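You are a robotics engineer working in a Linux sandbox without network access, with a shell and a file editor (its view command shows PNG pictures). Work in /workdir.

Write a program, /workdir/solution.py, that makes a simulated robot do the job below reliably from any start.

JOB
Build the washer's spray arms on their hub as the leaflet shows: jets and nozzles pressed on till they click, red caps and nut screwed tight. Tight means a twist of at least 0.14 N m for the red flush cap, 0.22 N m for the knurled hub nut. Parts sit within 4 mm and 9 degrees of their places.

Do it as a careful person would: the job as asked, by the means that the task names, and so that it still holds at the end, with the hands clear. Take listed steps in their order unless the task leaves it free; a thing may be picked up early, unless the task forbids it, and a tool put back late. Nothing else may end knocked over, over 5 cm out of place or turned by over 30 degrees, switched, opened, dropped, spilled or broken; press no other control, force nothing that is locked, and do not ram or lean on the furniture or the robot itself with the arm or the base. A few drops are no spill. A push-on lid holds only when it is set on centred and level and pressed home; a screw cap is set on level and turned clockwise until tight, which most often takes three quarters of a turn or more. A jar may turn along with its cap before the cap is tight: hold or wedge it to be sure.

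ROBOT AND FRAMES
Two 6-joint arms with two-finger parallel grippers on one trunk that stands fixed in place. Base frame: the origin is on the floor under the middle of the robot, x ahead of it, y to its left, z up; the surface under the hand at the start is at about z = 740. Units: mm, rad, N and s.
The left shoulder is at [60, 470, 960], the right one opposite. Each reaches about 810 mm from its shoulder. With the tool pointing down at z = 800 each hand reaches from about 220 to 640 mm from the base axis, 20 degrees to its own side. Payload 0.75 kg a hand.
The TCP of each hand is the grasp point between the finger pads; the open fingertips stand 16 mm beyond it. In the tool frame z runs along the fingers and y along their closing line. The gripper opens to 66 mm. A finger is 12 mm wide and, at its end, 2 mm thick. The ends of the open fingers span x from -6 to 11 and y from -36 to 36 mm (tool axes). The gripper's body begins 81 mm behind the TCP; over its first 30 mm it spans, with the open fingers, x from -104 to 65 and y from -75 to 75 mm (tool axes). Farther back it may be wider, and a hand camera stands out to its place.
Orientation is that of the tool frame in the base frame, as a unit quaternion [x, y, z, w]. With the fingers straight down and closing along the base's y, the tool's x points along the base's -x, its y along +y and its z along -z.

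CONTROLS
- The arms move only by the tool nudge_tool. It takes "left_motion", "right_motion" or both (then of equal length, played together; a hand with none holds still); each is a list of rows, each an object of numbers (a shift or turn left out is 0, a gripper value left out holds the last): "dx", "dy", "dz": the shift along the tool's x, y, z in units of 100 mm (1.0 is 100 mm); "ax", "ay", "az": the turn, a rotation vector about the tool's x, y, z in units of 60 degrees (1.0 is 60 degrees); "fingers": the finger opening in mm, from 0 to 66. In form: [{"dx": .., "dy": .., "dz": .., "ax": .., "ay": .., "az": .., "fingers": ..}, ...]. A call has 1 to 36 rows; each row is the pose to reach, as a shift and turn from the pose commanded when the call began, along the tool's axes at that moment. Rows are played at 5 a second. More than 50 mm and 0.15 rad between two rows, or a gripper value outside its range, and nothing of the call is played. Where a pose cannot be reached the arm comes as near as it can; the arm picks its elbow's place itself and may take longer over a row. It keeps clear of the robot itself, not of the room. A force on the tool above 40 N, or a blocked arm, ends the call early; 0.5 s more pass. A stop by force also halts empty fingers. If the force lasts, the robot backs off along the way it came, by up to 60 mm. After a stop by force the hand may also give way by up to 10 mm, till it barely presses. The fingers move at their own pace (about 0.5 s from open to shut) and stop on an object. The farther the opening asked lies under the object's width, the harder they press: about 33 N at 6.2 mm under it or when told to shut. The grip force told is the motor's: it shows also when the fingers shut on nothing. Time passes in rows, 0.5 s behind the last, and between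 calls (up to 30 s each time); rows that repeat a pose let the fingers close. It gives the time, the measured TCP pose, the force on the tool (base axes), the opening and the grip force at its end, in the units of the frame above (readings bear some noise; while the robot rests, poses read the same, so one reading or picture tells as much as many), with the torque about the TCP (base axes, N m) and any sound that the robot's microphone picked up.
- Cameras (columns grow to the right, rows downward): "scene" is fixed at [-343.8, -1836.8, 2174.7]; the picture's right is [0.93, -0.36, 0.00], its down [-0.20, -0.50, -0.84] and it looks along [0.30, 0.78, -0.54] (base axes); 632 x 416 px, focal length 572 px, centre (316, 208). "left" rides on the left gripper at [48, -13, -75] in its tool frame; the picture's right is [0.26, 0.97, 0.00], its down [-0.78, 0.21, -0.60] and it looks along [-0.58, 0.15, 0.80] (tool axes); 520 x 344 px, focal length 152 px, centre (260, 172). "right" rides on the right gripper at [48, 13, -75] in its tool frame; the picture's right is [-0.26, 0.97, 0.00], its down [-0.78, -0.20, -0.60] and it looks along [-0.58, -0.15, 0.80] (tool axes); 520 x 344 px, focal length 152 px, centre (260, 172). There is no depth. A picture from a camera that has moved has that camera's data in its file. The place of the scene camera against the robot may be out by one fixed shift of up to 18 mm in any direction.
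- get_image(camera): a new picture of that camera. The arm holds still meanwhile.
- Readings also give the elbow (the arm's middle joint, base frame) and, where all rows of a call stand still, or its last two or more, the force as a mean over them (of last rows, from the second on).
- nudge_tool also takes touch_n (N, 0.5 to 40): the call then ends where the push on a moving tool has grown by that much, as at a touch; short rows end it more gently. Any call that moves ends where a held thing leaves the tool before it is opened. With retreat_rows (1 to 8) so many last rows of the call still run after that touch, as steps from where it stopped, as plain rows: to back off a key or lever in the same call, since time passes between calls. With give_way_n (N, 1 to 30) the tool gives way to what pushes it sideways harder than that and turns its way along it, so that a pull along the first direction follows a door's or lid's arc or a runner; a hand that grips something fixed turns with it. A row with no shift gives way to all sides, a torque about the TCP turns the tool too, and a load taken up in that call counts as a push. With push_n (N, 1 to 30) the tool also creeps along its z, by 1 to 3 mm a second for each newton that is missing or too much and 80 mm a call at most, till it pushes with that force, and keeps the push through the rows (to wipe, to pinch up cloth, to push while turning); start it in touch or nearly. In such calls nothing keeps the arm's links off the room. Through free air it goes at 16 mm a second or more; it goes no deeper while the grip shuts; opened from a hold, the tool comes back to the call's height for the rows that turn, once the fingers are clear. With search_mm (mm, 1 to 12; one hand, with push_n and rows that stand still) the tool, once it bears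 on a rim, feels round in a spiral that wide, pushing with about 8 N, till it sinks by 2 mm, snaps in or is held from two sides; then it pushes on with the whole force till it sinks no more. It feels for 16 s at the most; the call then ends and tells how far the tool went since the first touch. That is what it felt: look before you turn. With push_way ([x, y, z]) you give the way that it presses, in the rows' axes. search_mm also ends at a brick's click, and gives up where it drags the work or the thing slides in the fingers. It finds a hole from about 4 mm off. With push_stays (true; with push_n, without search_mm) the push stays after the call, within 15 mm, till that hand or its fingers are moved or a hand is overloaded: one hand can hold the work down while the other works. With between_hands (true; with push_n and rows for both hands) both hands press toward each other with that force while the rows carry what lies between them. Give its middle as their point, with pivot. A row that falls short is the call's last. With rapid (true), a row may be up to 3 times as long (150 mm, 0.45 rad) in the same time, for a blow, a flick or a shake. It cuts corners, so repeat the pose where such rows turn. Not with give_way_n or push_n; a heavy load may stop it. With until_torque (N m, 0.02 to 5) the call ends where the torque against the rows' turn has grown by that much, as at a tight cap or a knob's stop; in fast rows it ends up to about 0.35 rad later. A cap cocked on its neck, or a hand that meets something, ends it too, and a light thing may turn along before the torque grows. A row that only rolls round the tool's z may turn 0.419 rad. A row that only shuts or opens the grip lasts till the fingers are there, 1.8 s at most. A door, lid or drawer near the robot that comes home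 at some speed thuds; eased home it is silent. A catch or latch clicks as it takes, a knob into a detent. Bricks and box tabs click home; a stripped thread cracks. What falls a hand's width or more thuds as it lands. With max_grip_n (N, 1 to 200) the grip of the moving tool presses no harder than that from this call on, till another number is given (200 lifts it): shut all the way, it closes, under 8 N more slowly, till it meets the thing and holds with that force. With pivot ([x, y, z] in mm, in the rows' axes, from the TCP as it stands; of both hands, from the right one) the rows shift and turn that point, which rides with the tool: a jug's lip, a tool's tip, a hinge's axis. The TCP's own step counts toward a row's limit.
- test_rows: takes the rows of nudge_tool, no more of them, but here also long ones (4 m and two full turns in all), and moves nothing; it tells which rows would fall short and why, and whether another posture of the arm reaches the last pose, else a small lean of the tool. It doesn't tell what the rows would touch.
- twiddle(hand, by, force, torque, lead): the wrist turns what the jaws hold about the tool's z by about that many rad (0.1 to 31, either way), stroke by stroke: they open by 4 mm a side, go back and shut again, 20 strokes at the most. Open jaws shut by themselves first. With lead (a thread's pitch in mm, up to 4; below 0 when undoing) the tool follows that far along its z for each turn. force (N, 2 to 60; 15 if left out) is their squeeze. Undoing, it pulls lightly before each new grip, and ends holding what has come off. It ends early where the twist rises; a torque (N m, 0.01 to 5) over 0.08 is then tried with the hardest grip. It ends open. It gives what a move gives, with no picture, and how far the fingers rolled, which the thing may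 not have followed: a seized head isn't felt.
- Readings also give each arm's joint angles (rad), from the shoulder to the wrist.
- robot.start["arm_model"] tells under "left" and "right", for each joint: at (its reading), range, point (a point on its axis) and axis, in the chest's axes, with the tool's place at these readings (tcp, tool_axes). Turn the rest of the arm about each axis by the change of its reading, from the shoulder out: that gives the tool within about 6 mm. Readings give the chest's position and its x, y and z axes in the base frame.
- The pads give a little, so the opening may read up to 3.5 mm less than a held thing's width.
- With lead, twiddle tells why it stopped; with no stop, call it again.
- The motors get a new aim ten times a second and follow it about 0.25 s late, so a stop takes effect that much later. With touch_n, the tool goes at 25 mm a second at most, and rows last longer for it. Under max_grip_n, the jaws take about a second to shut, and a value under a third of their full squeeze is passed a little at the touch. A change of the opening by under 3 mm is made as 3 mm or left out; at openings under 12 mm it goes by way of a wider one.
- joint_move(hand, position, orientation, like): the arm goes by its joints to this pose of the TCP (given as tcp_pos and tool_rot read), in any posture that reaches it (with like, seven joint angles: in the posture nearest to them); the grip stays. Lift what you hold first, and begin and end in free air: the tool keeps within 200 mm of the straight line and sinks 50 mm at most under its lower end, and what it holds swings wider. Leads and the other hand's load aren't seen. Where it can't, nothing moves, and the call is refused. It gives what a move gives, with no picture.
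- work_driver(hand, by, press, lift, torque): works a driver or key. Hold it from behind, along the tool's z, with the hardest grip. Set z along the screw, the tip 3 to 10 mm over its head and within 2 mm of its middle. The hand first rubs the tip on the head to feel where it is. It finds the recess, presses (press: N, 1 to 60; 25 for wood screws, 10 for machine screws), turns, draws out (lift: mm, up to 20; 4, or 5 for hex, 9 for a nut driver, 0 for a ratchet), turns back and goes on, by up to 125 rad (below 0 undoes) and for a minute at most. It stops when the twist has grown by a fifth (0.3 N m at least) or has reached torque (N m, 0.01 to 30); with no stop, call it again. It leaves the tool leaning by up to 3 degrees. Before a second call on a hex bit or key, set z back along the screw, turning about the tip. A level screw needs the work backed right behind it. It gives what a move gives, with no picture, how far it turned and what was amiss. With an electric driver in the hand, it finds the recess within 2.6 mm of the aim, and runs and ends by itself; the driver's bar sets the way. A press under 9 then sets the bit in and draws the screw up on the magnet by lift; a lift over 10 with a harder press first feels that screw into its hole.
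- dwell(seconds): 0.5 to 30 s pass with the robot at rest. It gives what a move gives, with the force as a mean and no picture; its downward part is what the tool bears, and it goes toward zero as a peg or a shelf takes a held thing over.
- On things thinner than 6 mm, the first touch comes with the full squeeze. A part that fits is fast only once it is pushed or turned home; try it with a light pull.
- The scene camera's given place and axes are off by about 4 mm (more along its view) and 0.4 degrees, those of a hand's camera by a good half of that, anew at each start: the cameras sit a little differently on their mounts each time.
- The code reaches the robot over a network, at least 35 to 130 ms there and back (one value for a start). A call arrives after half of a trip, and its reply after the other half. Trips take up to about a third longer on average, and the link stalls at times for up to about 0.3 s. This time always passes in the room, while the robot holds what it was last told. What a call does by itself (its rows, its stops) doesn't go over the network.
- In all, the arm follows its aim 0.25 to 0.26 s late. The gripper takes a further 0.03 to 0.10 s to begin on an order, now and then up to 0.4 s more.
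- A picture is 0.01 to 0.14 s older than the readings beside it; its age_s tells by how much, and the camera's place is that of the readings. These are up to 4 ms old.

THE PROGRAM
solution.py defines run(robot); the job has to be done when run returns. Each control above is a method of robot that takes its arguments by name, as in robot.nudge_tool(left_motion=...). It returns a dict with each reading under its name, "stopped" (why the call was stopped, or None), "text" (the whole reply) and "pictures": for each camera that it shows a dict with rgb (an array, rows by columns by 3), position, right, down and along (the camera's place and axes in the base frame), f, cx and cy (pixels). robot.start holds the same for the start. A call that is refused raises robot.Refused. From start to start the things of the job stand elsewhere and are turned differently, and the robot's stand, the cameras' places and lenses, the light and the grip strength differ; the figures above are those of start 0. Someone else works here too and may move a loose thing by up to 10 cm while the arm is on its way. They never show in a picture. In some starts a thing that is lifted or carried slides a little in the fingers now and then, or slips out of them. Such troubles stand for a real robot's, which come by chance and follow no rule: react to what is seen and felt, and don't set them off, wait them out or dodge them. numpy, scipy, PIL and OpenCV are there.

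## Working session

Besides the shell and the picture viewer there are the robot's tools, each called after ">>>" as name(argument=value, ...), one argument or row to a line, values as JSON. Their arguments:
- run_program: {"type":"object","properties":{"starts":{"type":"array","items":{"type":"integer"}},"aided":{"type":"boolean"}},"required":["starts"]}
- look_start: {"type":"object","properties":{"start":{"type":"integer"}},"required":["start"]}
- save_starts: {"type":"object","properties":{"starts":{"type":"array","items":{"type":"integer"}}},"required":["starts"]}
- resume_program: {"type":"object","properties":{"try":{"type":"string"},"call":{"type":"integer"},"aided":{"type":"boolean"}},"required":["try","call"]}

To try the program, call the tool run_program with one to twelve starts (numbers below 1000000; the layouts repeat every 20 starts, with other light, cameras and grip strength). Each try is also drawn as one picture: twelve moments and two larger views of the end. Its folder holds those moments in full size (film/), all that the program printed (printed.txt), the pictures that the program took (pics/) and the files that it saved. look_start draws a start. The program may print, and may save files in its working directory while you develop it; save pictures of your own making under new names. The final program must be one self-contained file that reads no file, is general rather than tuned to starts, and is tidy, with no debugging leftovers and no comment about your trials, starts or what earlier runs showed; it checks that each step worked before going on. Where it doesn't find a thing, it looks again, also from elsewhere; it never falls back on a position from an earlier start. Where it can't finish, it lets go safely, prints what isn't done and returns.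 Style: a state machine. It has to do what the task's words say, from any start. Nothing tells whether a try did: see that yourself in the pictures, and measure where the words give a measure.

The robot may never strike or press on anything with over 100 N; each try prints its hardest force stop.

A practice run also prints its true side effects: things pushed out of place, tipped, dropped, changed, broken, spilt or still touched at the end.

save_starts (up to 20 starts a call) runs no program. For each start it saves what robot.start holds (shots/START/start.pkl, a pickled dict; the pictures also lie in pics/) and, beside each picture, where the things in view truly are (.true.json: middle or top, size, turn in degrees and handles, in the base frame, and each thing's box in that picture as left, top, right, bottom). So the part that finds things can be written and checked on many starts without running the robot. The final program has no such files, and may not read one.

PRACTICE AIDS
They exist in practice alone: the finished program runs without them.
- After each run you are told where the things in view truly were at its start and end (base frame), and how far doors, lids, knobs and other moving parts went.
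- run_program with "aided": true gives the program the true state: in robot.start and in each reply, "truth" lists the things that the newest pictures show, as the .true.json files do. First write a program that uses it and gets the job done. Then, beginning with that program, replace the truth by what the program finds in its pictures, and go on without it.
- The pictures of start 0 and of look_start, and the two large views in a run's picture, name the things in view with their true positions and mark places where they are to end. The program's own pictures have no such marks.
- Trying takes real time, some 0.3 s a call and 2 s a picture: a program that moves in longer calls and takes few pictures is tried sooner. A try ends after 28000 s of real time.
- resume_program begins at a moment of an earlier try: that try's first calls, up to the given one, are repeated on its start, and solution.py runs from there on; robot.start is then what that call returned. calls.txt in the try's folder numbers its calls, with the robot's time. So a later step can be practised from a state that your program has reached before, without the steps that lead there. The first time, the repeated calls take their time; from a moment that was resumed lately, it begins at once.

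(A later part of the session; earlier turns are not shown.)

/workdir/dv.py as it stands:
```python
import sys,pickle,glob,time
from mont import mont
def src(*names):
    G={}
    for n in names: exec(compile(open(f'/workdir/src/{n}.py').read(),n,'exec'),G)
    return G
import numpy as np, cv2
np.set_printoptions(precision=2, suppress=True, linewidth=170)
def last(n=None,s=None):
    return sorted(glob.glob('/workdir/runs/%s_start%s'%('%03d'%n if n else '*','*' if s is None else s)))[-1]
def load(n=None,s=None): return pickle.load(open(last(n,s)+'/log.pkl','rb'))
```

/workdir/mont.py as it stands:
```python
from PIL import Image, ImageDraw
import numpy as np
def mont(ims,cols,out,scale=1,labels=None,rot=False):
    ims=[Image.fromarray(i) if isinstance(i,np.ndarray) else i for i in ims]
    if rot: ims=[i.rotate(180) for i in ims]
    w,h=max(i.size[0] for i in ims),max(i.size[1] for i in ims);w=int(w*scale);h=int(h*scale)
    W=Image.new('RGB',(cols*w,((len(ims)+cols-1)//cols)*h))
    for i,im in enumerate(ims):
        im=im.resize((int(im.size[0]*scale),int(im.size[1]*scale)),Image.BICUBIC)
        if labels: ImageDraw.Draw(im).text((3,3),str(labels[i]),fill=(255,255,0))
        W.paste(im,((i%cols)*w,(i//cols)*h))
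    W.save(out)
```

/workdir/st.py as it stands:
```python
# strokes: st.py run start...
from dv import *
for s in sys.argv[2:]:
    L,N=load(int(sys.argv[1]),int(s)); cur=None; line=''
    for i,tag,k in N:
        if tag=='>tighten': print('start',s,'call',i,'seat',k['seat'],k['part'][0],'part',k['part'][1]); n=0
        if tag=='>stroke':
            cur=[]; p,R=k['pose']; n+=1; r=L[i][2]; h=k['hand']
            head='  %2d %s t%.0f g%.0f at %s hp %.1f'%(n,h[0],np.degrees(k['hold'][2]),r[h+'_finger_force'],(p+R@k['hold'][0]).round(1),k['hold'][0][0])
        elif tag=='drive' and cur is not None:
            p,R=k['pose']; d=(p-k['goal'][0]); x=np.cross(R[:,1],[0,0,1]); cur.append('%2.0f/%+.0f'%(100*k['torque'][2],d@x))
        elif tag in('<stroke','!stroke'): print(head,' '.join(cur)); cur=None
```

```bash
cd /workdir && python3 - <<'EOF'
from dv import *
L,N=load(40,39)
on=False;c=0
for i,t,k in N:
    if k.get('seat')==17: on=True
    if on and t[0] in '>!' and t[1:] not in('pose_to_see','look_from','back_off','park'):
        c+=1
        if c<110: print(i,t,k.get('hand'),k['part'][1].round(1),k.get('error',''))
EOF
python3 st.py 40 39 | tail -32
```

```text
951 >fetch left [ 349.4 -124.9  740. ] 
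958 >grip right [ 348.1 -124.6  739.3] 
961 >line_up right [ 348.1 -124.6  739.3] 
962 >look_at_load right [ 348.1 -124.6  739.3] 
964 >look_at_load right [ 348.1 -124.6  739.3] 
969 >slide_on right [ 348.1 -124.6  739.3] 
982 >install right [ 348.1 -124.6  739.3] 
982 >let_go right [421.1  51.7 854. ] 
985 >tighten right [421.1  51.7 854. ] 
985 >plan_strokes right [421.1  51.7 854. ] 
985 >straddle right [421.1  51.7 861.5] 
990 >grip left [421.1  51.7 861.5] 
991 !grip left [421.1  51.7 861.5] Setback('the fingers shut to 31 mm')
991 !tighten left [421.1  51.7 861.5] Setback('the fingers shut to 31 mm')
991 >recover left [421.1  51.7 861.5] 
994 >search left [421.1  51.7 861.5] 
994 >look_around left [421.1  51.7 861.5] 
1000 >standing left [421.1  51.7 861.5] 
1000 >take_up left [421.2  51.5 852.6] 
1000 >tighten left [421.2  51.5 852.6] 
1000 >plan_strokes left [421.2  51.5 852.6] 
1000 >straddle left [421.2  51.5 861.5] 
1005 >grip left [421.2  51.5 861.5] 
1006 !grip left [421.2  51.5 861.5] Setback('the fingers shut to 31 mm')
1006 !tighten left [421.2  51.5 861.5] Setback('the fingers shut to 31 mm')
1006 >recover left [421.2  51.5 861.5] 
1009 >search left [421.2  51.5 861.5] 
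1009 >look_around left [421.2  51.5 861.5] 
1015 >standing left [421.2  51.5 861.5] 
1015 >take_up left [421.3  51.3 853.8] 
1015 >tighten left [421.3  51.3 853.8] 
1015 >plan_strokes left [421.3  51.3 853.8] 
1015 >straddle left [421.3  51.3 861.5] 
1019 >grip left [421.3  51.3 861.5] 
1020 !grip left [421.3  51.3 861.5] Setback('the fingers shut to 31 mm')
1020 !tighten left [421.3  51.3 861.5] Setback('the fingers shut to 31 mm')
1020 >recover left [421.3  51.3 861.5] 
1023 >search left [421.3  51.3 861.5] 
1023 >look_around left [421.3  51.3 861.5] 
1029 >standing left [421.3  51.3 861.5] 
1029 >take_up left [420.8  51.2 853.3] 
1029 >tighten left [420.8  51.2 853.3] 
1029 >plan_strokes left [420.8  51.2 853.3] 
1029 >straddle left [420.8  51.2 861.5] 
1033 >grip left [420.8  51.2 861.5] 
1034 !grip left [420.8  51.2 861.5] Setback('the fingers shut to 31 mm')
1034 !tighten left [420.8  51.2 861.5] Setback('the fingers shut to 31 mm')
1034 >recover left [420.8  51.2 861.5] 
1037 >search left [420.8  51.2 861.5] 
1037 >look_around left [420.8  51.2 861.5] 
1043 >standing left [420.8  51.2 861.5] 
1043 >take_up left [420.7  51.2 853.2] 
1043 >tighten left [420.7  51.2 853.2] 
1043 >plan_strokes left [420.7  51.2 853.2] 
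1043 >straddle left [420.7  51.2 861.5] 
1047 >grip left [420.7  51.2 861.5] 
1048 !grip left [420.7  51.2 861.5] Setback('the fingers shut to 31 mm')
1048 !tighten left [420.7  51.2 861.5] Setback('the fingers shut to 31 mm')
1048 >recover left [420.7  51.2 861.5] 
1051 >search left [420.7  51.2 861.5] 
1051 >look_around left [420.7  51.2 861.5] 
1057 >standing left [420.7  51.2 861.5] 
1057 >take_up left [420.3  51.4 853.7] 
1057 >tighten left [420.3  51.4 853.7] 
1057 >plan_strokes left [420.3  51.4 853.7] 
1057 >straddle left [420.3  51.4 861.5] 
1061 >grip left [420.3  51.4 861.5] 
1062 !grip left [420.3  51.4 861.5] Setback('the fingers shut to 31 mm')
1062 !tighten left [420.3  51.4 861.5] Setback('the fingers shut to 31 mm')
1062 >recover left [420.3  51.4 861.5] 
1065 >search left [420.3  51.4 861.5] 
1065 >look_around left [420.3  51.4 861.5] 
1071 >standing left [420.3  51.4 861.5] 
1071 >take_up left [420.3  51.2 853.5] 
1071 >tighten left [420.3  51.2 853.5] 
1071 >plan_strokes left [420.3  51.2 853.5] 
1071 >straddle left [420.3  51.2 861.5] 
1076 >grip left [420.3  51.2 861.5] 
1077 !grip left [420.3  51.2 861.5] Setback('the fingers shut to 30 mm')
1077 !tighten left [420.3  51.2 861.5] Setback('the fingers shut to 30 mm')
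1077 >recover left [420.3  51.2 861.5] 
1080 >search left [420.3  51.2 861.5] 
1080 >look_around left [420.3  51.2 861.5] 
1086 >standing left [420.3  51.2 861.5] 
1086 >take_up left [421.7  50.5 852.6] 
1086 >tighten left [421.7  50.5 852.6] 
1086 >plan_strokes left [421.7  50.5 852.6] 
1086 >straddle left [421.7  50.5 861.5] 
1090 >grip left [421.7  50.5 861.5] 
1092 >stroke left [421.7  50.5 861.5] 
1105 >grip left [413.3  49.6 861.5] 
1106 !grip left [413.3  49.6 861.5] Setback('the fingers shut to 31 mm')
1106 !tighten left [413.3  49.6 861.5] Setback('the fingers shut to 31 mm')
1106 >recover left [413.3  49.6 861.5] 
1109 >search left [413.3  49.6 861.5] 
1109 >look_around left [413.3  49.6 861.5] 
1115 >standing left [413.3  49.6 861.5] 
1115 >take_up left [420.6  51.6 853.9] 
1115 >tighten left [420.6  51.6 853.9] 
1115 >plan_strokes left [420.6  51.6 853.9] 
1115 >straddle left [420.6  51.6 861.1] 
1119 >grip left [420.6  51.6 861.1] 
1120 !grip left [420.6  51.6 861.1] Setback('the fingers shut to 31 mm')
1120 !tighten left [420.6  51.6 861.1] Setback('the fingers shut to 31 mm')
1120 >recover left [420.6  51.6 861.1] 
1123 >search left [420.6  51.6 861.1] 
1123 >look_around left [420.6  51.6 861.1] 
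1129 >standing left [420.6  51.6 861.1] 
1129 >take_up left [421.   50.8 853.3] 
   9 l t0 g29 at [419.8 204.8 803.2] hp 3.9 12/+1 11/+1 23/+2 34/+0
  10 l t0 g29 at [422.4 204.7 803.1] hp 4.4 48/+3 30/+0
start 39 call 466 seat 7 red cap part [ 421.61 -100.26  803.  ]
   1 r t0 g29 at [ 421.9 -101.5  806. ] hp 3.9 13/+1 12/+1  7/+1 12/+0  6/-1  9/+2  8/+1  7/+0
   2 r t0 g29 at [ 423.  -100.3  805.6] hp 2.0 12/+1 11/+1 11/+0 10/-0 10/-0  9/+2 13/+2 11/+3
   3 r t0 g29 at [ 424.  -100.9  805.1] hp 4.2 13/-0 11/+0  9/-1 12/+1 12/+1  9/+0 12/+2  7/-1
   4 r t0 g29 at [ 423.9 -100.6  804.8] hp 2.4 12/+0  5/-0  9/-0  9/+1  6/+1  9/+0 13/+0  8/+1
   5 r t0 g29 at [ 424.5 -101.1  804.4] hp 3.9  9/-0 11/-1  8/-0 10/+1  8/+1  7/-2 12/-0 10/+1
   6 r t0 g29 at [ 426.1 -101.2  804.2] hp 3.1  8/+0  6/+0 14/+0  8/+1 11/+1  8/+0 11/+1 15/+2
   7 r t0 g29 at [ 428.3 -102.   802. ] hp 2.8 10/-0 11/-1  7/-0 12/-0 13/+1  9/+1 12/+0 13/+0
   8 r t0 g29 at [ 428.7 -101.9  803.4] hp 4.3  8/+0  3/+0 10/+0  5/+0  9/-1  9/-1 10/-1 12/-1
   9 r t0 g30 at [ 427.4 -103.   803.3] hp 4.3 14/+0 21/+0 28/-0
  10 r t0 g28 at [ 426.3 -102.6  803. ] hp 3.2 39/+1 26/+2
start 39 call 985 seat 17 hub nut part [421.11  51.74 854.  ]
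start 39 call 1000 seat 17 hub nut part [421.22  51.52 852.56]
start 39 call 1015 seat 17 hub nut part [421.25  51.34 853.81]
start 39 call 1029 seat 17 hub nut part [420.82  51.22 853.27]
start 39 call 1043 seat 17 hub nut part [420.67  51.19 853.18]
start 39 call 1057 seat 17 hub nut part [420.27  51.4  853.69]
start 39 call 1071 seat 17 hub nut part [420.33  51.15 853.52]
start 39 call 1086 seat 17 hub nut part [421.67  50.46 852.59]
   1 l t12 g29 at [420.3  52.4 862.7] hp 5.3  8/+1 10/+1  9/+1 12/+1  4/+1  9/+1  7/+1  8/+2
start 39 call 1115 seat 17 hub nut part [420.61  51.61 853.88]
start 39 call 1129 seat 17 hub nut part [420.96  50.81 853.32]
start 39 call 1143 seat 17 hub nut part [421.28  50.69 853.22]
start 39 call 1159 seat 17 hub nut part [420.86  51.48 853.73]
start 39 call 1173 seat 17 hub nut part [421.08  51.31 853.54]
   1 l t12 g29 at [420.9  51.8 861.2] hp 5.9 13/-0 10/-0  7/+0  9/+0  8/+1 11/+1  5/+1  4/+1
   2 l t12 g27 at [418.5  51.4 861.6] hp 5.2 12/-1 10/-0  5/-0  5/-1  4/-1  6/-1  7/-2  7/-2
start 39 call 1218 seat 17 hub nut part [421.63  51.47 853.33]
   1 l t12 g29 at [420.8  51.8 861. ] hp 7.5 11/+1  7/+1 11/-0  7/+0  6/+0  8/+0  9/+1  8/+1
   2 l t12 g29 at [414.5  51.5 860.4] hp 4.3 10/+0 14/-0  8/-1  8/-2  6/-3 12/-5
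```

```bash
cd /workdir && python3 tr.py 40 39 955 1008 -d -a; python3 - <<'EOF'
from dv import *
L,N=load(40,39)
for i in range(900,1272):
    n,kw,r=L[i]
    if n=='get_image':
        t=[(t['name'][:9],t['centre'],t['tilt'],t['yaw']) for t in r.get('truth',[]) if ('nut' in t['name'] or 'ring' in t['name'] or 'rinse' in t['name']) ]
        if i<1030 or i>1240: print(i,t)
EOF
```

```text
   955 drive r at [346.3 -126.1 793.4] miss [-0.4 -0.3 -0.6] [0.1 0.1 0.0] F [1 2 2] T [-0.10 0.04 0.01] op 51.6  
   956 adj hub nut [348.1 -124.6 739.3] moved [0.2 -0.0 -0.6] [-0.0 0.0 0.0] m 0.67
   957 drive r at [346.7 -126.2 766.7] miss [-0.3 -1.2 -0.7] [-0.3 0.3 -0.1] F [-3 -4 4] T [-0.10 0.02 0.01] op 51.6  
   958 drive r at [347.9 -125.9 762.6] miss [0.9 -0.8 0.2] [-0.1 -0.0 -0.3] F [-2 -4 3] T [-0.10 0.02 -0.01] op 51.6  
   960 drive r at [348.3 -125.0 762.1] miss [0.0 0.1 0.0] [-0.0 0.0 0.1] F [-1 -2 1] T [0.02 -0.03 0.01] op 34.8  
   961 drive r at [348.7 -125.6 752.5] miss [0.4 -0.6 -1.8] [-0.2 0.0 -0.3] F [2 3 -5] T [0.09 -0.03 -0.01] op 34.8  
961 1677s >line_up  r seat 17
   962 drive r at [422.7 52.2 910.9] miss [1.7 0.4 -0.1] [-0.0 0.3 0.3] F [-8 -10 -2] T [-0.08 0.01 -0.06] op 34.8  
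   963 adj hub nut [422.3 51.1 913.2] moved [-1.5 -1.0 2.8] [2.1 -1.6 0.0] m 0.70
   963 adj hub nut [424.5 53.0 908.4] moved [0.6 1.0 2.0] [4.4 -3.3 -0.1] m 0.58
   963 adj hub nut [422.6 50.9 911.5] moved [-1.3 -1.1 -2.9] [-4.5 3.4 -0.2] m 0.60
   963 adj hub nut [424.7 52.4 902.9] moved [0.8 0.3 0.5] [-3.1 2.1 0.0] m 0.25
   963 adj hub nut [423.4 51.4 918.8] moved [-0.4 -0.7 0.4] [-4.1 3.0 0.0] m 0.24
   963 adj hub nut [424.0 53.1 899.3] moved [0.2 1.0 0.9] [7.3 -4.9 -0.1] m 0.35
   963 adj hub nut [422.0 49.2 893.1] moved [-1.8 -2.8 -1.3] [-5.5 3.8 -0.1] m 0.53
   963 hold [9.7 0.7 17.6] [-0.1 -158.6 -0.1]
   963 adj hub [420.7 52.7 740.3] moved [-0.4 1.0 0.3] [0.0 -0.0 0.0] m 0.39
   963 adj rinse arm [420.5 50.8 829.7] moved [-0.6 0.1 0.7] [-0.1 -0.2 -0.2] m 0.87
   964 drive r at [423.2 50.0 887.2] miss [2.5 -1.9 3.9] [0.3 -0.5 -0.4] F [-5 -7 -1] T [-0.09 0.04 0.04] op 34.8  
   965 adj hub nut [425.8 51.0 884.8] moved [-0.4 0.3 1.1] [0.7 -0.5 0.0] m 0.63
   965 adj hub nut [426.6 50.6 880.2] moved [0.5 -0.1 0.5] [1.1 -1.4 -0.0] m 0.48
   965 adj hub nut [424.9 49.8 885.0] moved [-1.2 -0.9 -2.8] [-4.2 3.2 -0.4] m 0.59
   965 adj hub nut [426.5 50.7 875.7] moved [0.3 -0.0 -0.0] [-3.9 3.2 -0.1] m 0.35
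   965 adj hub nut [425.8 50.1 892.6] moved [-0.4 -0.6 0.9] [-3.9 2.7 -0.0] m 0.26
   965 adj hub nut [426.3 50.9 872.0] moved [0.1 0.2 0.2] [7.6 -5.3 0.2] m 0.31
   965 adj hub nut [424.9 49.9 867.4] moved [-1.2 -0.8 -0.4] [1.1 -0.8 0.0] m 0.38
   965 hold [8.8 0.5 19.8] [-0.0 -156.8 0.0]
   965 adj hub [421.2 51.1 740.5] moved [0.1 -0.6 0.5] [0.0 0.0 -0.2] m 0.39
   965 adj rinse arm [420.7 50.6 829.7] moved [-0.4 -0.2 0.7] [-0.1 -0.3 -0.2] m 0.86
   966 drive r at [422.0 49.0 871.4] miss [1.1 -1.8 -2.1] [-0.2 0.1 -0.4] F [10 13 -2] T [-0.09 0.03 -0.06] op 34.8  
   967 drive r at [422.2 49.0 872.9] miss [1.4 -1.8 -0.6] [-0.2 0.2 -0.4] F [9 11 -1] T [-0.10 0.06 -0.03] op 34.8  
   968 drive r at [421.2 49.0 873.4] miss [0.2 -1.8 -0.1] [-0.2 -0.1 0.0] F [10 13 -0] T [-0.09 0.05 -0.08] op 34.8  
   969 drive r at [420.8 50.5 873.6] miss [-0.1 -0.3 0.1] [-0.1 0.1 0.1] F [7 9 -1] T [-0.11 0.07 -0.09] op 34.8  
969 1692s >slide_on  r seat 17
   970 drive r at [423.0 53.7 868.5] miss [1.8 2.5 6.5] [0.9 -0.6 -0.2] F [2 1 6] T [-0.12 0.10 0.07] op 34.8  
   971 drive r at [426.8 51.8 868.3] miss [3.8 0.7 6.3] [0.7 -0.4 -0.6] F [0 -1 5] T [-0.10 0.08 -0.04] op 34.8  
   972 drive r at [425.6 51.4 868.4] miss [3.4 -1.3 6.4] [0.5 -0.6 -0.2] F [-1 -3 5] T [-0.13 0.07 0.07] op 34.8  
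   973 drive r at [424.4 53.1 868.4] miss [4.2 0.4 6.4] [0.7 -0.5 -0.4] F [3 2 6] T [-0.08 0.14 0.08] op 34.8  
   974 drive r at [426.2 50.6 868.0] miss [6.9 -0.6 6.0] [0.8 -0.8 -0.3] F [6 6 8] T [-0.12 0.00 0.07] op 34.5  
   975 drive r at [424.2 50.5 868.2] miss [3.9 1.0 6.2] [0.9 -0.6 -0.5] F [2 0 5] T [-0.08 0.10 0.10] op 34.5  
   976 drive r at [426.6 48.9 868.1] miss [4.5 -0.5 6.1] [0.6 -0.4 -0.7] F [-0 -2 5] T [-0.07 0.05 0.05] op 34.5  
   977 drive r at [428.8 52.3 868.0] miss [4.0 1.2 6.0] [0.6 -0.5 -0.4] F [-2 -4 4] T [-0.07 0.07 0.07] op 34.5  
   978 drive r at [427.7 53.5 868.0] miss [3.6 0.5 6.1] [0.6 -0.5 -0.4] F [2 1 4] T [-0.12 0.04 0.07] op 34.5  
   979 drive r at [427.2 57.2 867.1] miss [4.5 2.8 5.1] [0.8 -0.7 -0.3] F [5 5 7] T [-0.14 0.05 0.07] op 34.2  
   980 drive r at [424.6 55.2 867.4] miss [4.0 0.6 5.4] [0.6 -0.3 -0.4] F [2 2 3] T [-0.09 0.09 0.06] op 34.2  
   981 drive r at [421.9 54.0 866.5] miss [3.2 0.3 4.5] [0.2 -0.3 -0.5] F [0 -1 5] T [-0.18 0.12 0.06] op 34.2  
   982 drive r at [419.9 52.4 863.1] miss [2.2 0.5 1.1] [0.3 -0.4 -0.1] F [-1 -3 1] T [0.04 -0.15 0.07] op 34.2  
   983 drive r at [420.2 53.3 863.3] miss [0.3 0.8 0.2] [0.2 -0.2 -0.0] F [4 6 0] T [-0.08 0.14 0.00] op 34.2  
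   985 drive r at [420.0 53.1 889.7] miss [0.2 0.7 -2.4] [-0.1 0.1 0.1] F [0 -0 -3] T [0.03 -0.05 -0.04] op 52.2  
985 1726s >tighten  r seat 17
   986 drive r at [302.0 -520.4 1004.1] miss [2.0 -0.4 4.1] [-0.1 -0.9 0.2] F [5 -0 2] T [-0.07 -0.07 -0.03] op 52.2  
   987 drive l at [421.4 54.0 909.3] miss [-0.8 2.0 -4.7] [0.2 0.0 -0.1] F [-4 6 0] T [0.08 0.06 -0.05] op 51.9  
   988 adj hub nut [417.2 52.4 861.7] moved [0.1 -0.1 0.2] [-0.0 0.0 -0.0] m 0.34
   989 drive l at [421.9 53.5 884.6] miss [-0.3 1.6 0.6] [0.3 -0.1 -0.1] F [1 -0 2] T [0.09 0.08 -0.05] op 51.9  
   990 adj hub nut [423.3 53.3 860.8] moved [0.6 0.7 -0.7] [0.0 -0.0 0.0] m 0.36
991 1746s !grip Setback('the fingers shut to 31 mm')
991 1746s !tighten Setback('the fingers shut to 31 mm')
991 1746s >recover  l seat 17
   992 drive l at [422.3 53.0 884.0] miss [-0.1 -0.0 0.1] [0.0 0.0 -0.0] F [-1 -1 1] T [-0.01 -0.05 0.03] op 31.3  
   994 drive l at [420.9 54.5 911.3] miss [-1.3 1.4 -5.7] [0.5 0.4 -0.2] F [1 -2 -3] T [-0.05 -0.04 0.08] op 52.2  
994 1750s >search  l seat 17
   995 drive l at [413.0 74.9 939.7] miss [2.2 0.6 0.6] [0.6 -0.2 -0.3] F [4 -7 -1] T [0.10 0.01 0.10] op 66.1  
   997 drive l at [399.8 60.6 935.3] miss [2.6 2.3 -3.8] [0.5 0.1 0.3] F [-3 8 -0] T [-0.01 0.01 -0.09] op 66.1  
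   999 drive l at [431.9 73.1 937.3] miss [0.2 -1.1 -1.8] [-0.1 0.1 0.1] F [6 -6 -1] T [0.00 0.12 0.04] op 66.1  
   1000 adj hub nut [421.2 51.5 852.6] moved [0.8 -0.9 -1.4] [-0.0 0.0 -0.0] m 0.61
   1000 adj hub nut [417.1 52.6 856.1] moved [1.0 -0.6 -2.0] [0.0 0.0 -0.0] m 0.49
   1000 adj hub nut [422.0 48.7 863.6] moved [0.2 0.5 1.6] [0.0 0.0 -0.0] m 0.22
   1000 adj hub nut [421.4 51.1 867.1] moved [-0.5 0.8 1.1] [0.0 0.0 0.0] m 0.29
   1000 adj hub nut [421.4 51.5 867.6] moved [1.0 -1.7 -2.4] [0.0 -0.0 -0.0] m 0.33
   1000 adj hub nut [416.9 51.5 872.4] moved [0.8 -0.9 -1.6] [0.0 0.0 0.0] m 0.31
1000 1762s >take_up [-1.4] l seat 17
1000 1762s >tighten  l seat 17
   1001 drive l at [421.1 52.0 911.5] miss [-1.2 0.3 -2.4] [0.6 0.1 0.1] F [-3 4 0] T [0.07 0.07 -0.09] op 51.9  
   1002 adj hub nut [415.7 53.1 860.9] moved [-1.6 -1.6 -0.6] [0.0 -0.0 -0.0] m 0.25
   1003 drive l at [423.5 51.3 888.4] miss [1.2 -0.4 4.4] [-0.4 -0.2 0.0] F [1 -1 2] T [0.06 0.09 -0.05] op 51.9  
   1004 adj hub nut [422.9 54.0 861.3] moved [0.0 0.9 -0.2] [0.0 -0.0 0.0] m 0.34
   1005 drive l at [422.5 51.9 883.7] miss [0.1 0.2 -0.2] [-0.1 0.3 -0.2] F [1 -1 3] T [0.06 0.03 -0.02] op 51.9  
1006 1775s !grip Setback('the fingers shut to 31 mm')
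1006 1775s !tighten Setback('the fingers shut to 31 mm')
1006 1775s >recover  l seat 17
   1007 drive l at [423.2 53.0 884.0] miss [-0.4 0.3 0.2] [0.1 0.1 0.0] F [-3 4 -1] T [-0.03 -0.09 -0.01] op 31.3  
900 [('black rin', [420.0, 50.0, 841.0], 0, 178.0), ('white thr', [421.0, 50.0, 774.0], 0, 61.0), ('white thr', [514.0, 412.0, 744.0], 0, 111.0)]
902 [('black rin', [420.0, 50.0, 841.0], 0, 178.0), ('white thr', [421.0, 50.0, 774.0], 0, 61.0), ('white thr', [514.0, 412.0, 744.0], 0, 111.0), ('knurled h', [347.0, -125.0, 748.0], 180, -122.0)]
904 [('black rin', [420.0, 50.0, 841.0], 0, 178.0), ('white thr', [421.0, 50.0, 774.0], 0, 61.0), ('white thr', [514.0, 412.0, 744.0], 0, 111.0)]
906 [('black rin', [420.0, 50.0, 841.0], 0, 178.0), ('white thr', [421.0, 50.0, 774.0], 0, 61.0), ('white thr', [514.0, 412.0, 744.0], 0, 111.0)]
908 [('black rin', [420.0, 50.0, 841.0], 0, 178.0), ('white thr', [421.0, 50.0, 774.0], 0, 61.0), ('white thr', [514.0, 412.0, 744.0], 0, 111.0)]
912 [('black rin', [420.0, 50.0, 841.0], 0, 178.0), ('white thr', [421.0, 50.0, 774.0], 0, 61.0), ('white thr', [514.0, 412.0, 744.0], 0, 111.0)]
914 [('black rin', [420.0, 50.0, 841.0], 0, 178.0), ('white thr', [421.0, 50.0, 774.0], 0, 61.0), ('white thr', [514.0, 412.0, 744.0], 0, 111.0)]
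923 [('black rin', [420.0, 50.0, 841.0], 0, 178.0), ('white thr', [421.0, 50.0, 774.0], 0, 61.0), ('white thr', [424.0, 51.0, 916.0], 0, 115.0)]
925 [('black rin', [420.0, 50.0, 841.0], 0, 178.0), ('white thr', [421.0, 50.0, 774.0], 0, 61.0), ('white thr', [422.0, 50.0, 888.0], 1, 115.0)]
927 [('black rin', [420.0, 50.0, 841.0], 0, 178.0), ('white thr', [421.0, 50.0, 774.0], 0, 61.0), ('white thr', [373.0, 449.0, 767.0], 1, 115.0)]
934 [('black rin', [420.0, 50.0, 841.0], 0, 178.0), ('white thr', [421.0, 50.0, 774.0], 0, 61.0), ('white thr', [377.0, 447.0, 744.0], 0, 116.0)]
936 [('black rin', [420.0, 50.0, 841.0], 0, 178.0), ('white thr', [421.0, 50.0, 774.0], 0, 61.0), ('white thr', [377.0, 447.0, 744.0], 0, 116.0)]
943 [('black rin', [420.0, 50.0, 841.0], 0, 178.0), ('white thr', [421.0, 50.0, 774.0], 0, 61.0), ('white thr', [424.0, 49.0, 920.0], 0, 70.0)]
945 [('black rin', [420.0, 50.0, 841.0], 0, 178.0), ('white thr', [421.0, 50.0, 774.0], 0, 61.0), ('white thr', [421.0, 49.0, 887.0], 1, 70.0)]
954 [('black rin', [420.0, 50.0, 841.0], 0, 178.0), ('white thr', [421.0, 50.0, 774.0], 0, 61.0), ('white thr', [421.0, 50.0, 849.0], 0, 70.0), ('knurled h', [347.0, -125.0, 748.0], 180, -122.0)]
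956 [('black rin', [420.0, 50.0, 841.0], 0, 178.0), ('white thr', [421.0, 50.0, 774.0], 0, 61.0), ('white thr', [421.0, 50.0, 849.0], 0, 70.0), ('knurled h', [347.0, -125.0, 748.0], 180, -122.0)]
963 [('black rin', [420.0, 50.0, 841.0], 0, 178.0), ('white thr', [421.0, 50.0, 774.0], 0, 61.0), ('white thr', [421.0, 50.0, 849.0], 0, 70.0), ('knurled h', [423.0, 51.0, 920.0], 179, -86.0)]
965 [('black rin', [420.0, 50.0, 841.0], 0, 178.0), ('white thr', [421.0, 50.0, 774.0], 0, 61.0), ('white thr', [421.0, 50.0, 849.0], 0, 70.0), ('knurled h', [425.0, 50.0, 893.0], 178, -86.0)]
988 [('black rin', [420.0, 50.0, 841.0], 0, 178.0), ('white thr', [421.0, 50.0, 774.0], 0, 61.0), ('white thr', [421.0, 50.0, 849.0], 0, 70.0), ('knurled h', [420.0, 50.0, 862.0], 180, -82.0)]
990 [('black rin', [420.0, 50.0, 841.0], 0, 178.0), ('white thr', [421.0, 50.0, 774.0], 0, 61.0), ('white thr', [421.0, 50.0, 849.0], 0, 70.0), ('knurled h', [420.0, 50.0, 862.0], 180, -82.0)]
996 [('black rin', [420.0, 50.0, 841.0], 0, 178.0), ('white thr', [421.0, 50.0, 774.0], 0, 61.0), ('white thr', [421.0, 50.0, 849.0], 0, 70.0), ('knurled h', [420.0, 51.0, 862.0], 180, -83.0)]
998 [('black rin', [420.0, 50.0, 841.0], 0, 178.0), ('white thr', [421.0, 50.0, 774.0], 0, 61.0), ('white thr', [421.0, 50.0, 849.0], 0, 70.0), ('knurled h', [420.0, 51.0, 862.0], 180, -83.0)]
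1000 [('black rin', [420.0, 50.0, 841.0], 0, 178.0), ('white thr', [421.0, 50.0, 774.0], 0, 61.0), ('white thr', [421.0, 50.0, 849.0], 0, 70.0)]
1002 [('black rin', [420.0, 50.0, 841.0], 0, 178.0), ('white thr', [421.0, 50.0, 774.0], 0, 61.0), ('white thr', [421.0, 50.0, 849.0], 0, 70.0), ('knurled h', [420.0, 51.0, 862.0], 180, -83.0)]
1004 [('black rin', [420.0, 50.0, 841.0], 0, 178.0), ('white thr', [421.0, 50.0, 774.0], 0, 61.0), ('white thr', [421.0, 50.0, 849.0], 0, 70.0), ('knurled h', [420.0, 51.0, 862.0], 180, -83.0)]
1011 [('black rin', [420.0, 50.0, 841.0], 0, 178.0), ('white thr', [421.0, 50.0, 774.0], 0, 61.0), ('white thr', [420.0, 50.0, 849.0], 0, 70.0)]
1013 [('black rin', [420.0, 50.0, 841.0], 0, 178.0), ('white thr', [421.0, 50.0, 774.0], 0, 61.0), ('white thr', [420.0, 50.0, 849.0], 0, 70.0), ('knurled h', [420.0, 50.0, 862.0], 180, -83.0)]
1015 [('black rin', [420.0, 50.0, 841.0], 0, 178.0), ('white thr', [421.0, 50.0, 774.0], 0, 61.0), ('white thr', [420.0, 50.0, 849.0], 0, 70.0)]
1017 [('black rin', [420.0, 50.0, 841.0], 0, 178.0), ('white thr', [421.0, 50.0, 774.0], 0, 61.0), ('white thr', [420.0, 50.0, 849.0], 0, 70.0), ('knurled h', [420.0, 50.0, 862.0], 180, -83.0)]
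1019 [('black rin', [420.0, 50.0, 841.0], 0, 178.0), ('white thr', [421.0, 50.0, 774.0], 0, 61.0), ('white thr', [420.0, 50.0, 849.0], 0, 70.0), ('knurled h', [420.0, 50.0, 862.0], 180, -83.0)]
1025 [('black rin', [420.0, 50.0, 841.0], 0, 178.0), ('white thr', [421.0, 50.0, 774.0], 0, 61.0), ('white thr', [420.0, 51.0, 849.0], 0, 68.0), ('knurled h', [420.0, 50.0, 862.0], 180, -88.0)]
1027 [('black rin', [420.0, 50.0, 841.0], 0, 178.0), ('white thr', [421.0, 50.0, 774.0], 0, 61.0), ('white thr', [420.0, 51.0, 849.0], 0, 68.0), ('knurled h', [420.0, 50.0, 862.0], 180, -88.0)]
1029 [('black rin', [420.0, 50.0, 841.0], 0, 178.0), ('white thr', [421.0, 50.0, 774.0], 0, 61.0), ('white thr', [420.0, 51.0, 849.0], 0, 68.0)]
1249 [('black rin', [420.0, 50.0, 841.0], 0, 177.0), ('white thr', [421.0, 50.0, 774.0], 0, 60.0), ('white thr', [420.0, 50.0, 849.0], 0, -176.0), ('knurled h', [420.0, 49.0, 862.0], 180, 43.0)]
1255 [('black rin', [420.0, 50.0, 841.0], 0, 177.0), ('white thr', [421.0, 50.0, 774.0], 0, 60.0), ('white thr', [420.0, 49.0, 849.0], 0, 178.0)]
1257 [('black rin', [420.0, 50.0, 841.0], 0, 177.0), ('white thr', [421.0, 50.0, 774.0], 0, 60.0), ('white thr', [420.0, 49.0, 849.0], 0, 178.0), ('knurled h', [420.0, 50.0, 862.0], 180, 37.0)]
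1259 [('black rin', [420.0, 50.0, 841.0], 0, 177.0), ('white thr', [421.0, 50.0, 774.0], 0, 60.0), ('white thr', [420.0, 49.0, 849.0], 0, 178.0)]
1261 [('black rin', [420.0, 50.0, 841.0], 0, 177.0), ('white thr', [421.0, 50.0, 774.0], 0, 60.0), ('white thr', [420.0, 49.0, 849.0], 0, 178.0)]
1263 [('black rin', [420.0, 50.0, 841.0], 0, 177.0), ('white thr', [421.0, 50.0, 774.0], 0, 60.0), ('white thr', [420.0, 49.0, 849.0], 0, 178.0)]
1265 [('black rin', [420.0, 50.0, 841.0], 0, 177.0), ('white thr', [421.0, 50.0, 774.0], 0, 60.0), ('white thr', [420.0, 49.0, 849.0], 0, 178.0), ('knurled h', [420.0, 50.0, 862.0], 180, 37.0)]
1267 [('black rin', [420.0, 50.0, 841.0], 0, 177.0), ('white thr', [421.0, 50.0, 774.0], 0, 60.0), ('white thr', [420.0, 49.0, 849.0], 0, 178.0), ('knurled h', [420.0, 50.0, 862.0], 180, 37.0)]
```

```bash
cd /workdir && python3 - <<'EOF'
from dv import *
L,N=load(40,34)
for i,(n,kw,r) in enumerate(L):
    if i>54 and i<68:
        if isinstance(r,str): print(i,n,r,{k:(len(v),{a:round(b,2) for a,b in v[0].items()}) if isinstance(v,list) else v for k,v in kw.items()})
        else: print(i,n,list(kw)[:1],r['left_tcp_pos'],r['left_joint angles'],r['right_tcp_pos'],r['right_joint angles'],r['stopped'])
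for i,t,k in N:
    if i>54 and i<68 and t!='adjust': print(i,t,k.get('hand'),k.get('error',''),k.get('goal',[0])[0],k.get('pose',[0])[0])
for i,t,k in N:
    if t in('<survey','!survey'): print(k['cal'],k['hub'])
EOF
```

```text
Traceback (most recent call last):
  File "<stdin>", line 6, in <module>
KeyError: 'left_tcp_pos'
```

```bash
cd /workdir && python3 - <<'EOF'
from dv import *
L,N=load(40,39)
last=None
for i in range(0,960):
    n,kw,r=L[i]
    if isinstance(r,dict):
        for t in r.get('truth',[]) if n in('get_image','start') else []:
            if 'nut' in t['name']:
                v=(t['centre'],t['tilt'],t['yaw'])
                if v!=last: print(i,v); last=v
EOF
python3 tr.py 40 39 | head -120
```

```text
6 ([312.0, 39.0, 748.0], 0, 170.0)
662 ([347.0, -125.0, 748.0], 180, -122.0)
0 0s >survey  l seat 0
74 163s >fetch  r seat 0 white ring [591.3 120.3 740.0] cost 6.8 left tilt 24 pick -33 place [421.1 51.7 770.0] -49
85 200s >line_up  l seat 0
93 213s >slide_on  l seat 0
96 218s !slide_on Setback('it jams on the shaft')
96 218s >recover  l seat 0
98 221s >set_aside  l seat 0
98 221s >put_down  l seat 0
107 236s >fetch  l seat 0 white ring [557.8 -34.6 740.0] cost 7.9 right tilt 35 pick 41 place [421.1 51.7 770.0] 55
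119 262s >line_up  r seat 0
124 269s >slide_on  r seat 0
134 285s >fetch  r seat 1 wash arm [446.5 302.0 740.0] cost 0.9 left tilt 0 pick 1 place [421.1 51.7 779.0] 270
144 308s >line_up  l seat 1
152 326s >slide_on  l seat 1
165 349s >check  l seat 1
166 349s >fetch  l seat 2 blue jet [433.0 516.3 740.0] cost 1.2 left tilt 0 pick 7 place [420.9 101.7 803.0] -61
175 365s >line_up  l seat 2
181 377s >set_on  l seat 2
184 382s >press  l seat 2
191 391s >check  l seat 2
192 391s >fetch  l seat 3 blue jet [449.3 384.7 740.0] cost 2.4 left tilt 12 pick 3 place [422.0 1.8 803.0] -82
201 406s >line_up  l seat 3
206 415s >set_on  l seat 3
209 421s >press  l seat 3
215 428s >check  l seat 3
216 428s >fetch  l seat 4 blue jet [287.4 367.7 740.0] cost 1.3 left tilt 0 pick -24 place [420.1 146.7 803.0] -42
225 445s >line_up  l seat 4
232 458s >set_on  l seat 4
235 463s >press  l seat 4
242 472s >check  l seat 4
243 472s >fetch  l seat 5 blue jet [536.3 66.1 740.0] cost 1.9 left tilt 24 pick -40 place [423.3 -43.2 803.0] -55
255 490s >line_up  l seat 5
262 501s >set_on  l seat 5
265 506s >press  l seat 5
271 514s >check  l seat 5
272 514s >fetch  l seat 6 red cap [318.4 241.4 740.0] cost 0.1 left tilt 0 pick -42 place [420.3 203.7 803.0] -36
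282 531s >line_up  l seat 6
287 538s >set_on  l seat 6
294 548s >tighten  l seat 6
435 769s >check  l seat 6
436 769s >fetch  l seat 7 red cap [272.3 455.7 740.0] cost 4.3 left tilt 35 pick -104 place [420.8 -100.3 803.0] -58
445 786s >line_up  l seat 7
454 804s >set_on  l seat 7
466 823s >tighten  l seat 7
613 1066s >check  r seat 7
614 1066s >fetch  r seat 8 green spacer [466.9 163.0 740.0] cost 5.7 left tilt 24 pick -162 place [421.1 51.7 803.0] -64
624 1090s >line_up  l seat 8
630 1101s >slide_on  l seat 8
640 1119s >check  l seat 8
641 1119s >fetch  l seat 9 hub nut [312.8 39.8 740.0] cost 8.4 right tilt 12 pick 64 place [237.4 -149.5 740.0] 161
653 1147s >put_down  r seat 9
654 1151s !put_down Setback('the right hand was stopped: stopped in row 16 (right hand): the held thing left the tool; the commanded pose is now th')
654 1151s >recover  r seat 9
658 1156s >search  r seat 9
664 1168s >fetch  r seat 9 rinse arm [472.8 -165.8 740.0] cost 5.7 right tilt 0 pick 353 place [306.4 11.0 740.0] 90
673 1184s >put_down  r seat 9
680 1199s >fetch  r seat 9 rinse arm [308.4 11.1 740.0] cost 1.1 left tilt 0 pick 270 place [421.1 51.7 829.0] 0
691 1226s >line_up  l seat 9
699 1242s >slide_on  l seat 9
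705 1252s >check  l seat 9
706 1252s >fetch  l seat 10 yellow nozzle [353.0 -82.4 740.0] cost 2.7 left tilt 24 pick -62 place [551.0 56.2 845.0] -40
715 1266s >line_up  l seat 10
723 1279s >set_on  l seat 10
726 1284s >press  l seat 10
732 1292s >check  l seat 10
733 1292s >fetch  l seat 11 yellow nozzle [345.6 -46.4 740.0] cost 3.6 left tilt 24 pick -1 place [511.1 51.2 845.0] -43
742 1306s >line_up  l seat 11
750 1320s >set_on  l seat 11
753 1325s >press  l seat 11
755 1327s !press Setback('it did not click')
755 1327s >recover  l seat 11
757 1330s >line_up  l seat 11
763 1337s >set_on  l seat 11
766 1342s >press  l seat 11
772 1350s >check  l seat 11
773 1350s >fetch  l seat 12 yellow nozzle [272.9 -51.7 740.0] cost 2.1 left tilt 12 pick -128 place [471.1 51.4 845.0] -46
785 1371s >line_up  l seat 12
792 1383s >set_on  l seat 12
795 1388s >press  l seat 12
797 1391s !press Setback('it did not click')
797 1391s >recover  l seat 12
799 1393s >line_up  l seat 12
806 1402s >set_on  l seat 12
809 1407s >press  l seat 12
816 1417s >check  l seat 12
817 1417s >fetch  l seat 13 yellow nozzle [550.7 -247.3 740.0] cost 2.0 right tilt 24 pick 24 place [371.1 51.5 845.0] 59
827 1439s >line_up  r seat 13
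832 1447s >set_on  r seat 13
835 1452s >press  r seat 13
842 1461s >check  r seat 13
843 1461s >fetch  r seat 14 yellow nozzle [336.4 -297.6 740.0] cost 1.9 right tilt 12 pick 2 place [331.1 49.6 845.0] 47
854 1480s >line_up  r seat 14
862 1496s >set_on  r seat 14
865 1501s >press  r seat 14
871 1508s >check  r seat 14
872 1508s >fetch  r seat 15 yellow nozzle [270.1 -242.9 740.0] cost 2.8 right tilt 12 pick 127 place [291.1 51.3 845.0] 51
881 1524s >line_up  r seat 15
886 1534s >set_on  r seat 15
889 1539s >press  r seat 15
895 1548s >check  r seat 15
908 1574s >fetch  r seat 16 white ring [513.4 410.6 740.0] cost 3.8 left tilt 0 pick -7 place [421.1 51.7 845.0] -4
921 1603s >line_up  l seat 16
925 1610s >set_aside  l seat 16
925 1610s >put_down  l seat 16
932 1624s >fetch  l seat 16 white ring [375.6 450.3 740.0] cost 4.8 left tilt 12 pick 41 place [421.1 51.7 845.0] -4
941 1637s >line_up  l seat 16
946 1647s >slide_on  l seat 16
951 1654s >fetch  l seat 17 hub nut [349.4 -124.9 740.0] cost 1.7 right tilt 24 pick 20 place [421.1 51.7 854.0] 55
961 1677s >line_up  r seat 17
969 1692s >slide_on  r seat 17
985 1726s >tighten  r seat 17
991 1746s !grip Setback('the fingers shut to 31 mm')
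991 1746s !tighten Setback('the fingers shut to 31 mm')
991 1746s >recover  l seat 17
994 1750s >search  l seat 17
1000 1762s >take_up [-1.4] l seat 17
1000 1762s >tighten  l seat 17
1006 1775s !grip Setback('the fingers shut to 31 mm')
1006 1775s !tighten Setback('the fingers shut to 31 mm')
1006 1775s >recover  l seat 17Exception ignored on flushing sys.stdout:
BrokenPipeError: [Errno 32] Broken pipe
```

```bash
cd /workdir && python3 - <<'EOF'
from dv import *
L,N=load(40,34)
for i,(n,kw,r) in enumerate(L):
    if i>54 and i<68:
        if isinstance(r,str): print(i,n,r,{k:(len(v),{a:round(b,2) for a,b in v[0].items()}) if isinstance(v,list) else v for k,v in kw.items()})
        elif n!='get_image': print(i,n,list(kw)[:1],r['left_tcp_pos'],r['left_joint angles'],r['right_tcp_pos'],r['right_joint angles'],r['stopped'])
for i,t,k in N:
    if i>54 and i<68 and t!='adjust': print(i,t,k.get('hand'),k.get('error',''),k.get('goal',[0])[0],k.get('pose',[0])[0])
for i,t,k in N:
    if t in('<survey','!survey'): print(k['cal'],k['hub'])
EOF
```

```text
56 nudge_tool ['left_motion'] [487.1, 88.0, 911.1] [0.562, 0.602, 0.0, 1.302, 0.618, 0.972, -1.285] [298.3, -519.3, 1000.0] [-0.202, -0.36, 0.0, 2.138, -0.002, 1.365, -0.208] None
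58 nudge_tool ['left_motion'] [393.9, 100.6, 915.9] [0.827, 0.202, 0.0, 2.089, -0.618, -0.037, 0.6] [298.2, -519.3, 1000.0] [-0.202, -0.36, 0.0, 2.138, -0.002, 1.365, -0.208] None
60 nudge_tool ['left_motion'] [395.5, 98.5, 917.4] [0.834, 0.208, 0.0, 2.072, -0.635, -0.007, 0.648] [298.2, -519.3, 1000.0] [-0.202, -0.36, 0.0, 2.138, -0.002, 1.365, -0.208] None
62 nudge_tool ['left_motion'] [450.1, 48.8, 946.4] [0.794, 0.522, 0.0, 1.253, -3.037, -0.962, 2.693] [298.2, -519.3, 1000.1] [-0.202, -0.36, 0.0, 2.138, -0.002, 1.365, -0.208] None
63 nudge_tool ['left_motion'] [449.7, 48.3, 946.4] [0.796, 0.522, 0.0, 1.253, -3.039, -0.962, 2.693] [298.2, -519.3, 1000.1] [-0.202, -0.36, 0.0, 2.138, -0.002, 1.365, -0.208] None
65 nudge_tool row 1 steps farther than a row can; nothing moved {'left_motion': (36, {'dx': -0.44, 'dy': 0.25, 'dz': -0.08, 'ax': -0.07, 'ay': -0.21, 'az': -0.12})}
66 nudge_tool row 1 steps farther than a row can; nothing moved {'left_motion': (16, {'dx': -0.45, 'dy': 0.23, 'dz': -0.07, 'ax': -0.08, 'ay': -0.22, 'az': -0.13})}
67 nudge_tool row 1 steps farther than a row can; nothing moved {'left_motion': (16, {'dx': -0.45, 'dy': 0.23, 'dz': -0.07, 'ax': -0.08, 'ay': -0.22, 'az': -0.13})}
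56 drive left  [487.16  88.76 914.  ] [487.1   88.01 911.11]
58 drive left  [393.49 102.35 914.  ] [393.9  100.61 915.92]
60 drive left  [373.24  -0.84 914.  ] [395.5  98.5 917.4]
63 drive left  [456.05   9.46 931.61] [449.7   48.29 946.42]
64 <look_from left  [456.05   9.46 931.61] [449.7   48.29 946.42]
64 >pose_to_see left  [456.05   9.46 931.61] [449.7   48.29 946.42]
64 <pose_to_see left  [456.05   9.46 931.61] [449.7   48.29 946.42]
64 >pose_to_see left  [456.05   9.46 931.61] [449.7   48.29 946.42]
64 <pose_to_see left  [456.05   9.46 931.61] [449.7   48.29 946.42]
64 >pose_to_see left  [456.05   9.46 931.61] [449.7   48.29 946.42]
64 <pose_to_see left  [456.05   9.46 931.61] [449.7   48.29 946.42]
64 >pose_to_see left  [456.05   9.46 931.61] [449.7   48.29 946.42]
64 <pose_to_see left  [456.05   9.46 931.61] [449.7   48.29 946.42]
64 >pose_to_see left  [456.05   9.46 931.61] [449.7   48.29 946.42]
64 <pose_to_see left  [456.05   9.46 931.61] [449.7   48.29 946.42]
64 >look_from left  [456.05   9.46 931.61] [449.7   48.29 946.42]
64 >park left  [456.05   9.46 931.61] [449.7   48.29 946.42]
65 drive left  [ 300.  520. 1000.] [449.7   48.29 946.42]
65 !park left Refused('row 1 steps farther than a row can; nothing moved') [ 300.  520. 1000.] [449.7   48.29 946.42]
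65 !look_from left Refused('row 1 steps farther than a row can; nothing moved') [ 300.  520. 1000.] [449.7   48.29 946.42]
65 !survey left Refused('row 1 steps farther than a row can; nothing moved') [ 300.  520. 1000.] [449.7   48.29 946.42]
65 >recover left  [ 300.  520. 1000.] [449.7   48.29 946.42]
66 drive left  [449.7   48.29 946.42] [449.7   48.29 946.42]
66 !recover left Refused('row 1 steps farther than a row can; nothing moved') [449.7   48.29 946.42] [449.7   48.29 946.42]
66 >recover left  [449.7   48.29 946.42] [449.7   48.29 946.42]
67 drive left  [449.7   48.29 946.42] [449.7   48.29 946.42]
67 !recover left Refused('row 1 steps farther than a row can; nothing moved') [449.7   48.29 946.42] [449.7   48.29 946.42]
67 >recover left  [449.7   48.29 946.42] [449.7   48.29 946.42]
{'left': (array([0., 0., 0., 0., 0., 0., 0., 0., 0., 0., 0., 0., 0., 0., 0., 0., 0., 0.]), array([-2.09,  2.5 , -1.35]), array([106.06, 104.71,  99.24]), array([0.02, 0.02, 0.01, 0.01, 0.01, 0.01]), array([-0.01, -0.01, -0.02, -0.01, -0.  , -0.01])), 'right': (array([0., 0., 0., 0., 0., 0., 0., 0., 0., 0., 0., 0., 0., 0., 0., 0., 0., 0.]), array([ 1.43,  1.16, -0.93]), array([114.06, 112.78, 105.96]), array([0.  , 0.01, 0.01, 0.  , 0.  , 0.  ]), array([-0.  , -0.01, -0.01, -0.  , -0.  , -0.  ]))} None
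```

```bash
cd /workdir && python3 - <<'EOF'
from dv import *
L,N=load(40,34)
for i in (56,58,60,62,63):
    n,kw,r=L[i]
    print(i,r['time_s'],{k:v for k,v in r.items() if not k.startswith(('left','right')) and k not in('truth','pictures')})
    if i in(60,62):
        for row in kw['left_motion']: print('   ',np.array(list(row.values())).round(2))
EOF
sed -n 55,68p runs/040_start34/calls.txt | cut -c1-400; cat dv.py
```

```text
56 122.5 {'stopped': None, 'text': '', 'time_s': 122.5, 'chest position': [-0.1, 0.0, 960.0], 'chest axes': [[1.0, 0.0, 0.0], [0.0, 1.0, 0.0], [0.0, 0.0, 1.0]]}
58 127.5 {'stopped': None, 'text': '', 'time_s': 127.5, 'chest position': [-0.1, 0.0, 960.0], 'chest axes': [[1.0, 0.0, 0.0], [0.0, 1.0, 0.0], [0.0, 0.0, 1.0]]}
60 128.5 {'stopped': None, 'text': '', 'time_s': 128.5, 'chest position': [-0.1, 0.0, 960.0], 'chest axes': [[1.0, 0.0, 0.0], [0.0, 1.0, 0.0], [0.0, 0.0, 1.0]]}
    [-0.04 -0.01  0.13 -0.03  0.03 -0.04 66.  ]
    [-0.07 -0.03  0.2  -0.06  0.06 -0.08 66.  ]
    [-0.11 -0.06  0.27 -0.09  0.09 -0.11 66.  ]
    [-0.15 -0.1   0.33 -0.12  0.11 -0.15 66.  ]
    [-0.18 -0.14  0.39 -0.15  0.13 -0.19 66.  ]
    [-0.22 -0.18  0.43 -0.18  0.15 -0.23 66.  ]
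    [-0.25 -0.22  0.47 -0.22  0.17 -0.26 66.  ]
    [-0.28 -0.27  0.51 -0.26  0.18 -0.3  66.  ]
    [-0.3  -0.32  0.54 -0.29  0.2  -0.34 66.  ]
    [-0.33 -0.38  0.56 -0.33  0.21 -0.38 66.  ]
    [-0.35 -0.44  0.57 -0.37  0.22 -0.42 66.  ]
    [-0.36 -0.5   0.58 -0.41  0.22 -0.46 66.  ]
    [-0.38 -0.57  0.58 -0.45  0.23 -0.5  66.  ]
    [-0.39 -0.64  0.57 -0.49  0.23 -0.54 66.  ]
    [-0.4  -0.71  0.56 -0.53  0.23 -0.58 66.  ]
    [-0.4  -0.79  0.54 -0.58  0.23 -0.62 66.  ]
    [-0.4  -0.79  0.54 -0.58  0.23 -0.62 66.  ]
    [-0.4  -0.79  0.54 -0.58  0.23 -0.62 66.  ]
62 138.2 {'stopped': None, 'text': '', 'time_s': 138.2, 'chest position': [-0.1, 0.0, 960.0], 'chest axes': [[1.0, 0.0, 0.0], [0.0, 1.0, 0.0], [0.0, 0.0, 1.0]]}
    [-0.1   0.09  0.11  0.08 -0.    0.1  66.  ]
    [-0.17  0.19  0.19  0.16 -0.01  0.19 66.  ]
    [-0.23  0.31  0.24  0.23 -0.03  0.28 66.  ]
    [-0.26  0.44  0.27  0.31 -0.06  0.37 66.  ]
    [-0.28  0.58  0.27  0.39 -0.1   0.45 66.  ]
    [-0.29  0.74  0.24  0.46 -0.15  0.52 66.  ]
    [-0.27  0.9   0.18  0.52 -0.21  0.59 66.  ]
    [-0.37  0.86  0.23  0.49 -0.2   0.58 66.  ]
    [-0.45  0.81  0.28  0.47 -0.19  0.56 66.  ]
    [-0.54  0.77  0.32  0.44 -0.18  0.55 66.  ]
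    [-0.61  0.73  0.36  0.41 -0.17  0.54 66.  ]
    [-0.68  0.69  0.39  0.39 -0.15  0.52 66.  ]
    [-0.74  0.65  0.42  0.37 -0.14  0.51 66.  ]
    [-0.8   0.61  0.45  0.34 -0.12  0.49 66.  ]
    [-0.85  0.58  0.47  0.32 -0.11  0.48 66.  ]
    [-0.9   0.54  0.5   0.3  -0.09  0.46 66.  ]
    [-0.94  0.51  0.52  0.29 -0.07  0.45 66.  ]
    [-0.97  0.47  0.53  0.27 -0.05  0.43 66.  ]
    [-1.    0.44  0.55  0.25 -0.03  0.42 66.  ]
    [-1.02  0.41  0.56  0.24 -0.01  0.41 66.  ]
    [-1.03  0.38  0.56  0.22  0.01  0.4  66.  ]
    [-1.04  0.34  0.57  0.21  0.04  0.39 66.  ]
    [-1.05  0.31  0.57  0.2   0.06  0.38 66.  ]
    [-1.05  0.29  0.57  0.19  0.09  0.37 66.  ]
    [-1.04  0.26  0.56  0.18  0.11  0.36 66.  ]
    [-1.03  0.23  0.55  0.17  0.14  0.35 66.  ]
    [-1.02  0.21  0.54  0.16  0.16  0.34 66.  ]
    [-1.    0.18  0.53  0.16  0.19  0.34 66.  ]
    [-0.98  0.16  0.51  0.15  0.22  0.33 66.  ]
    [-0.95  0.14  0.5   0.15  0.25  0.33 66.  ]
    [-0.92  0.12  0.47  0.14  0.27  0.32 66.  ]
    [-0.89  0.1   0.45  0.14  0.3   0.32 66.  ]
    [-0.85  0.09  0.42  0.14  0.33  0.32 66.  ]
    [-0.81  0.08  0.39  0.13  0.36  0.32 66.  ]
    [-0.77  0.07  0.36  0.13  0.39  0.33 66.  ]
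    [-0.72  0.07  0.32  0.13  0.42  0.33 66.  ]
63 139.2 {'stopped': None, 'text': '', 'time_s': 139.2, 'chest position': [-0.1, 0.0, 960.0], 'chest axes': [[1.0, 0.0, 0.0], [0.0, 1.0, 0.0], [0.0, 0.0, 1.0]]}
55 119.1 s get_image
56 122.5 s nudge_tool
57 122.7 s get_image
58 127.5 s nudge_tool
59 127.6 s get_image
60 128.5 s nudge_tool
61 128.7 s get_image
62 138.2 s nudge_tool
63 139.2 s nudge_tool
64 139.4 s get_image
import sys,pickle,glob,time
from mont import mont
def src(*names):
    G={}
    for n in names: exec(compile(open(f'/workdir/src/{n}.py').read(),n,'exec'),G)
    return G
import numpy as np, cv2
np.set_printoptions(precision=2, suppress=True, linewidth=170)
def last(n=None,s=None):
    return sorted(glob.glob('/workdir/runs/%s_start%s'%('%03d'%n if n else '*','*' if s is None else s)))[-1]
def load(n=None,s=None): return pickle.load(open(last(n,s)+'/log.pkl','rb'))
```

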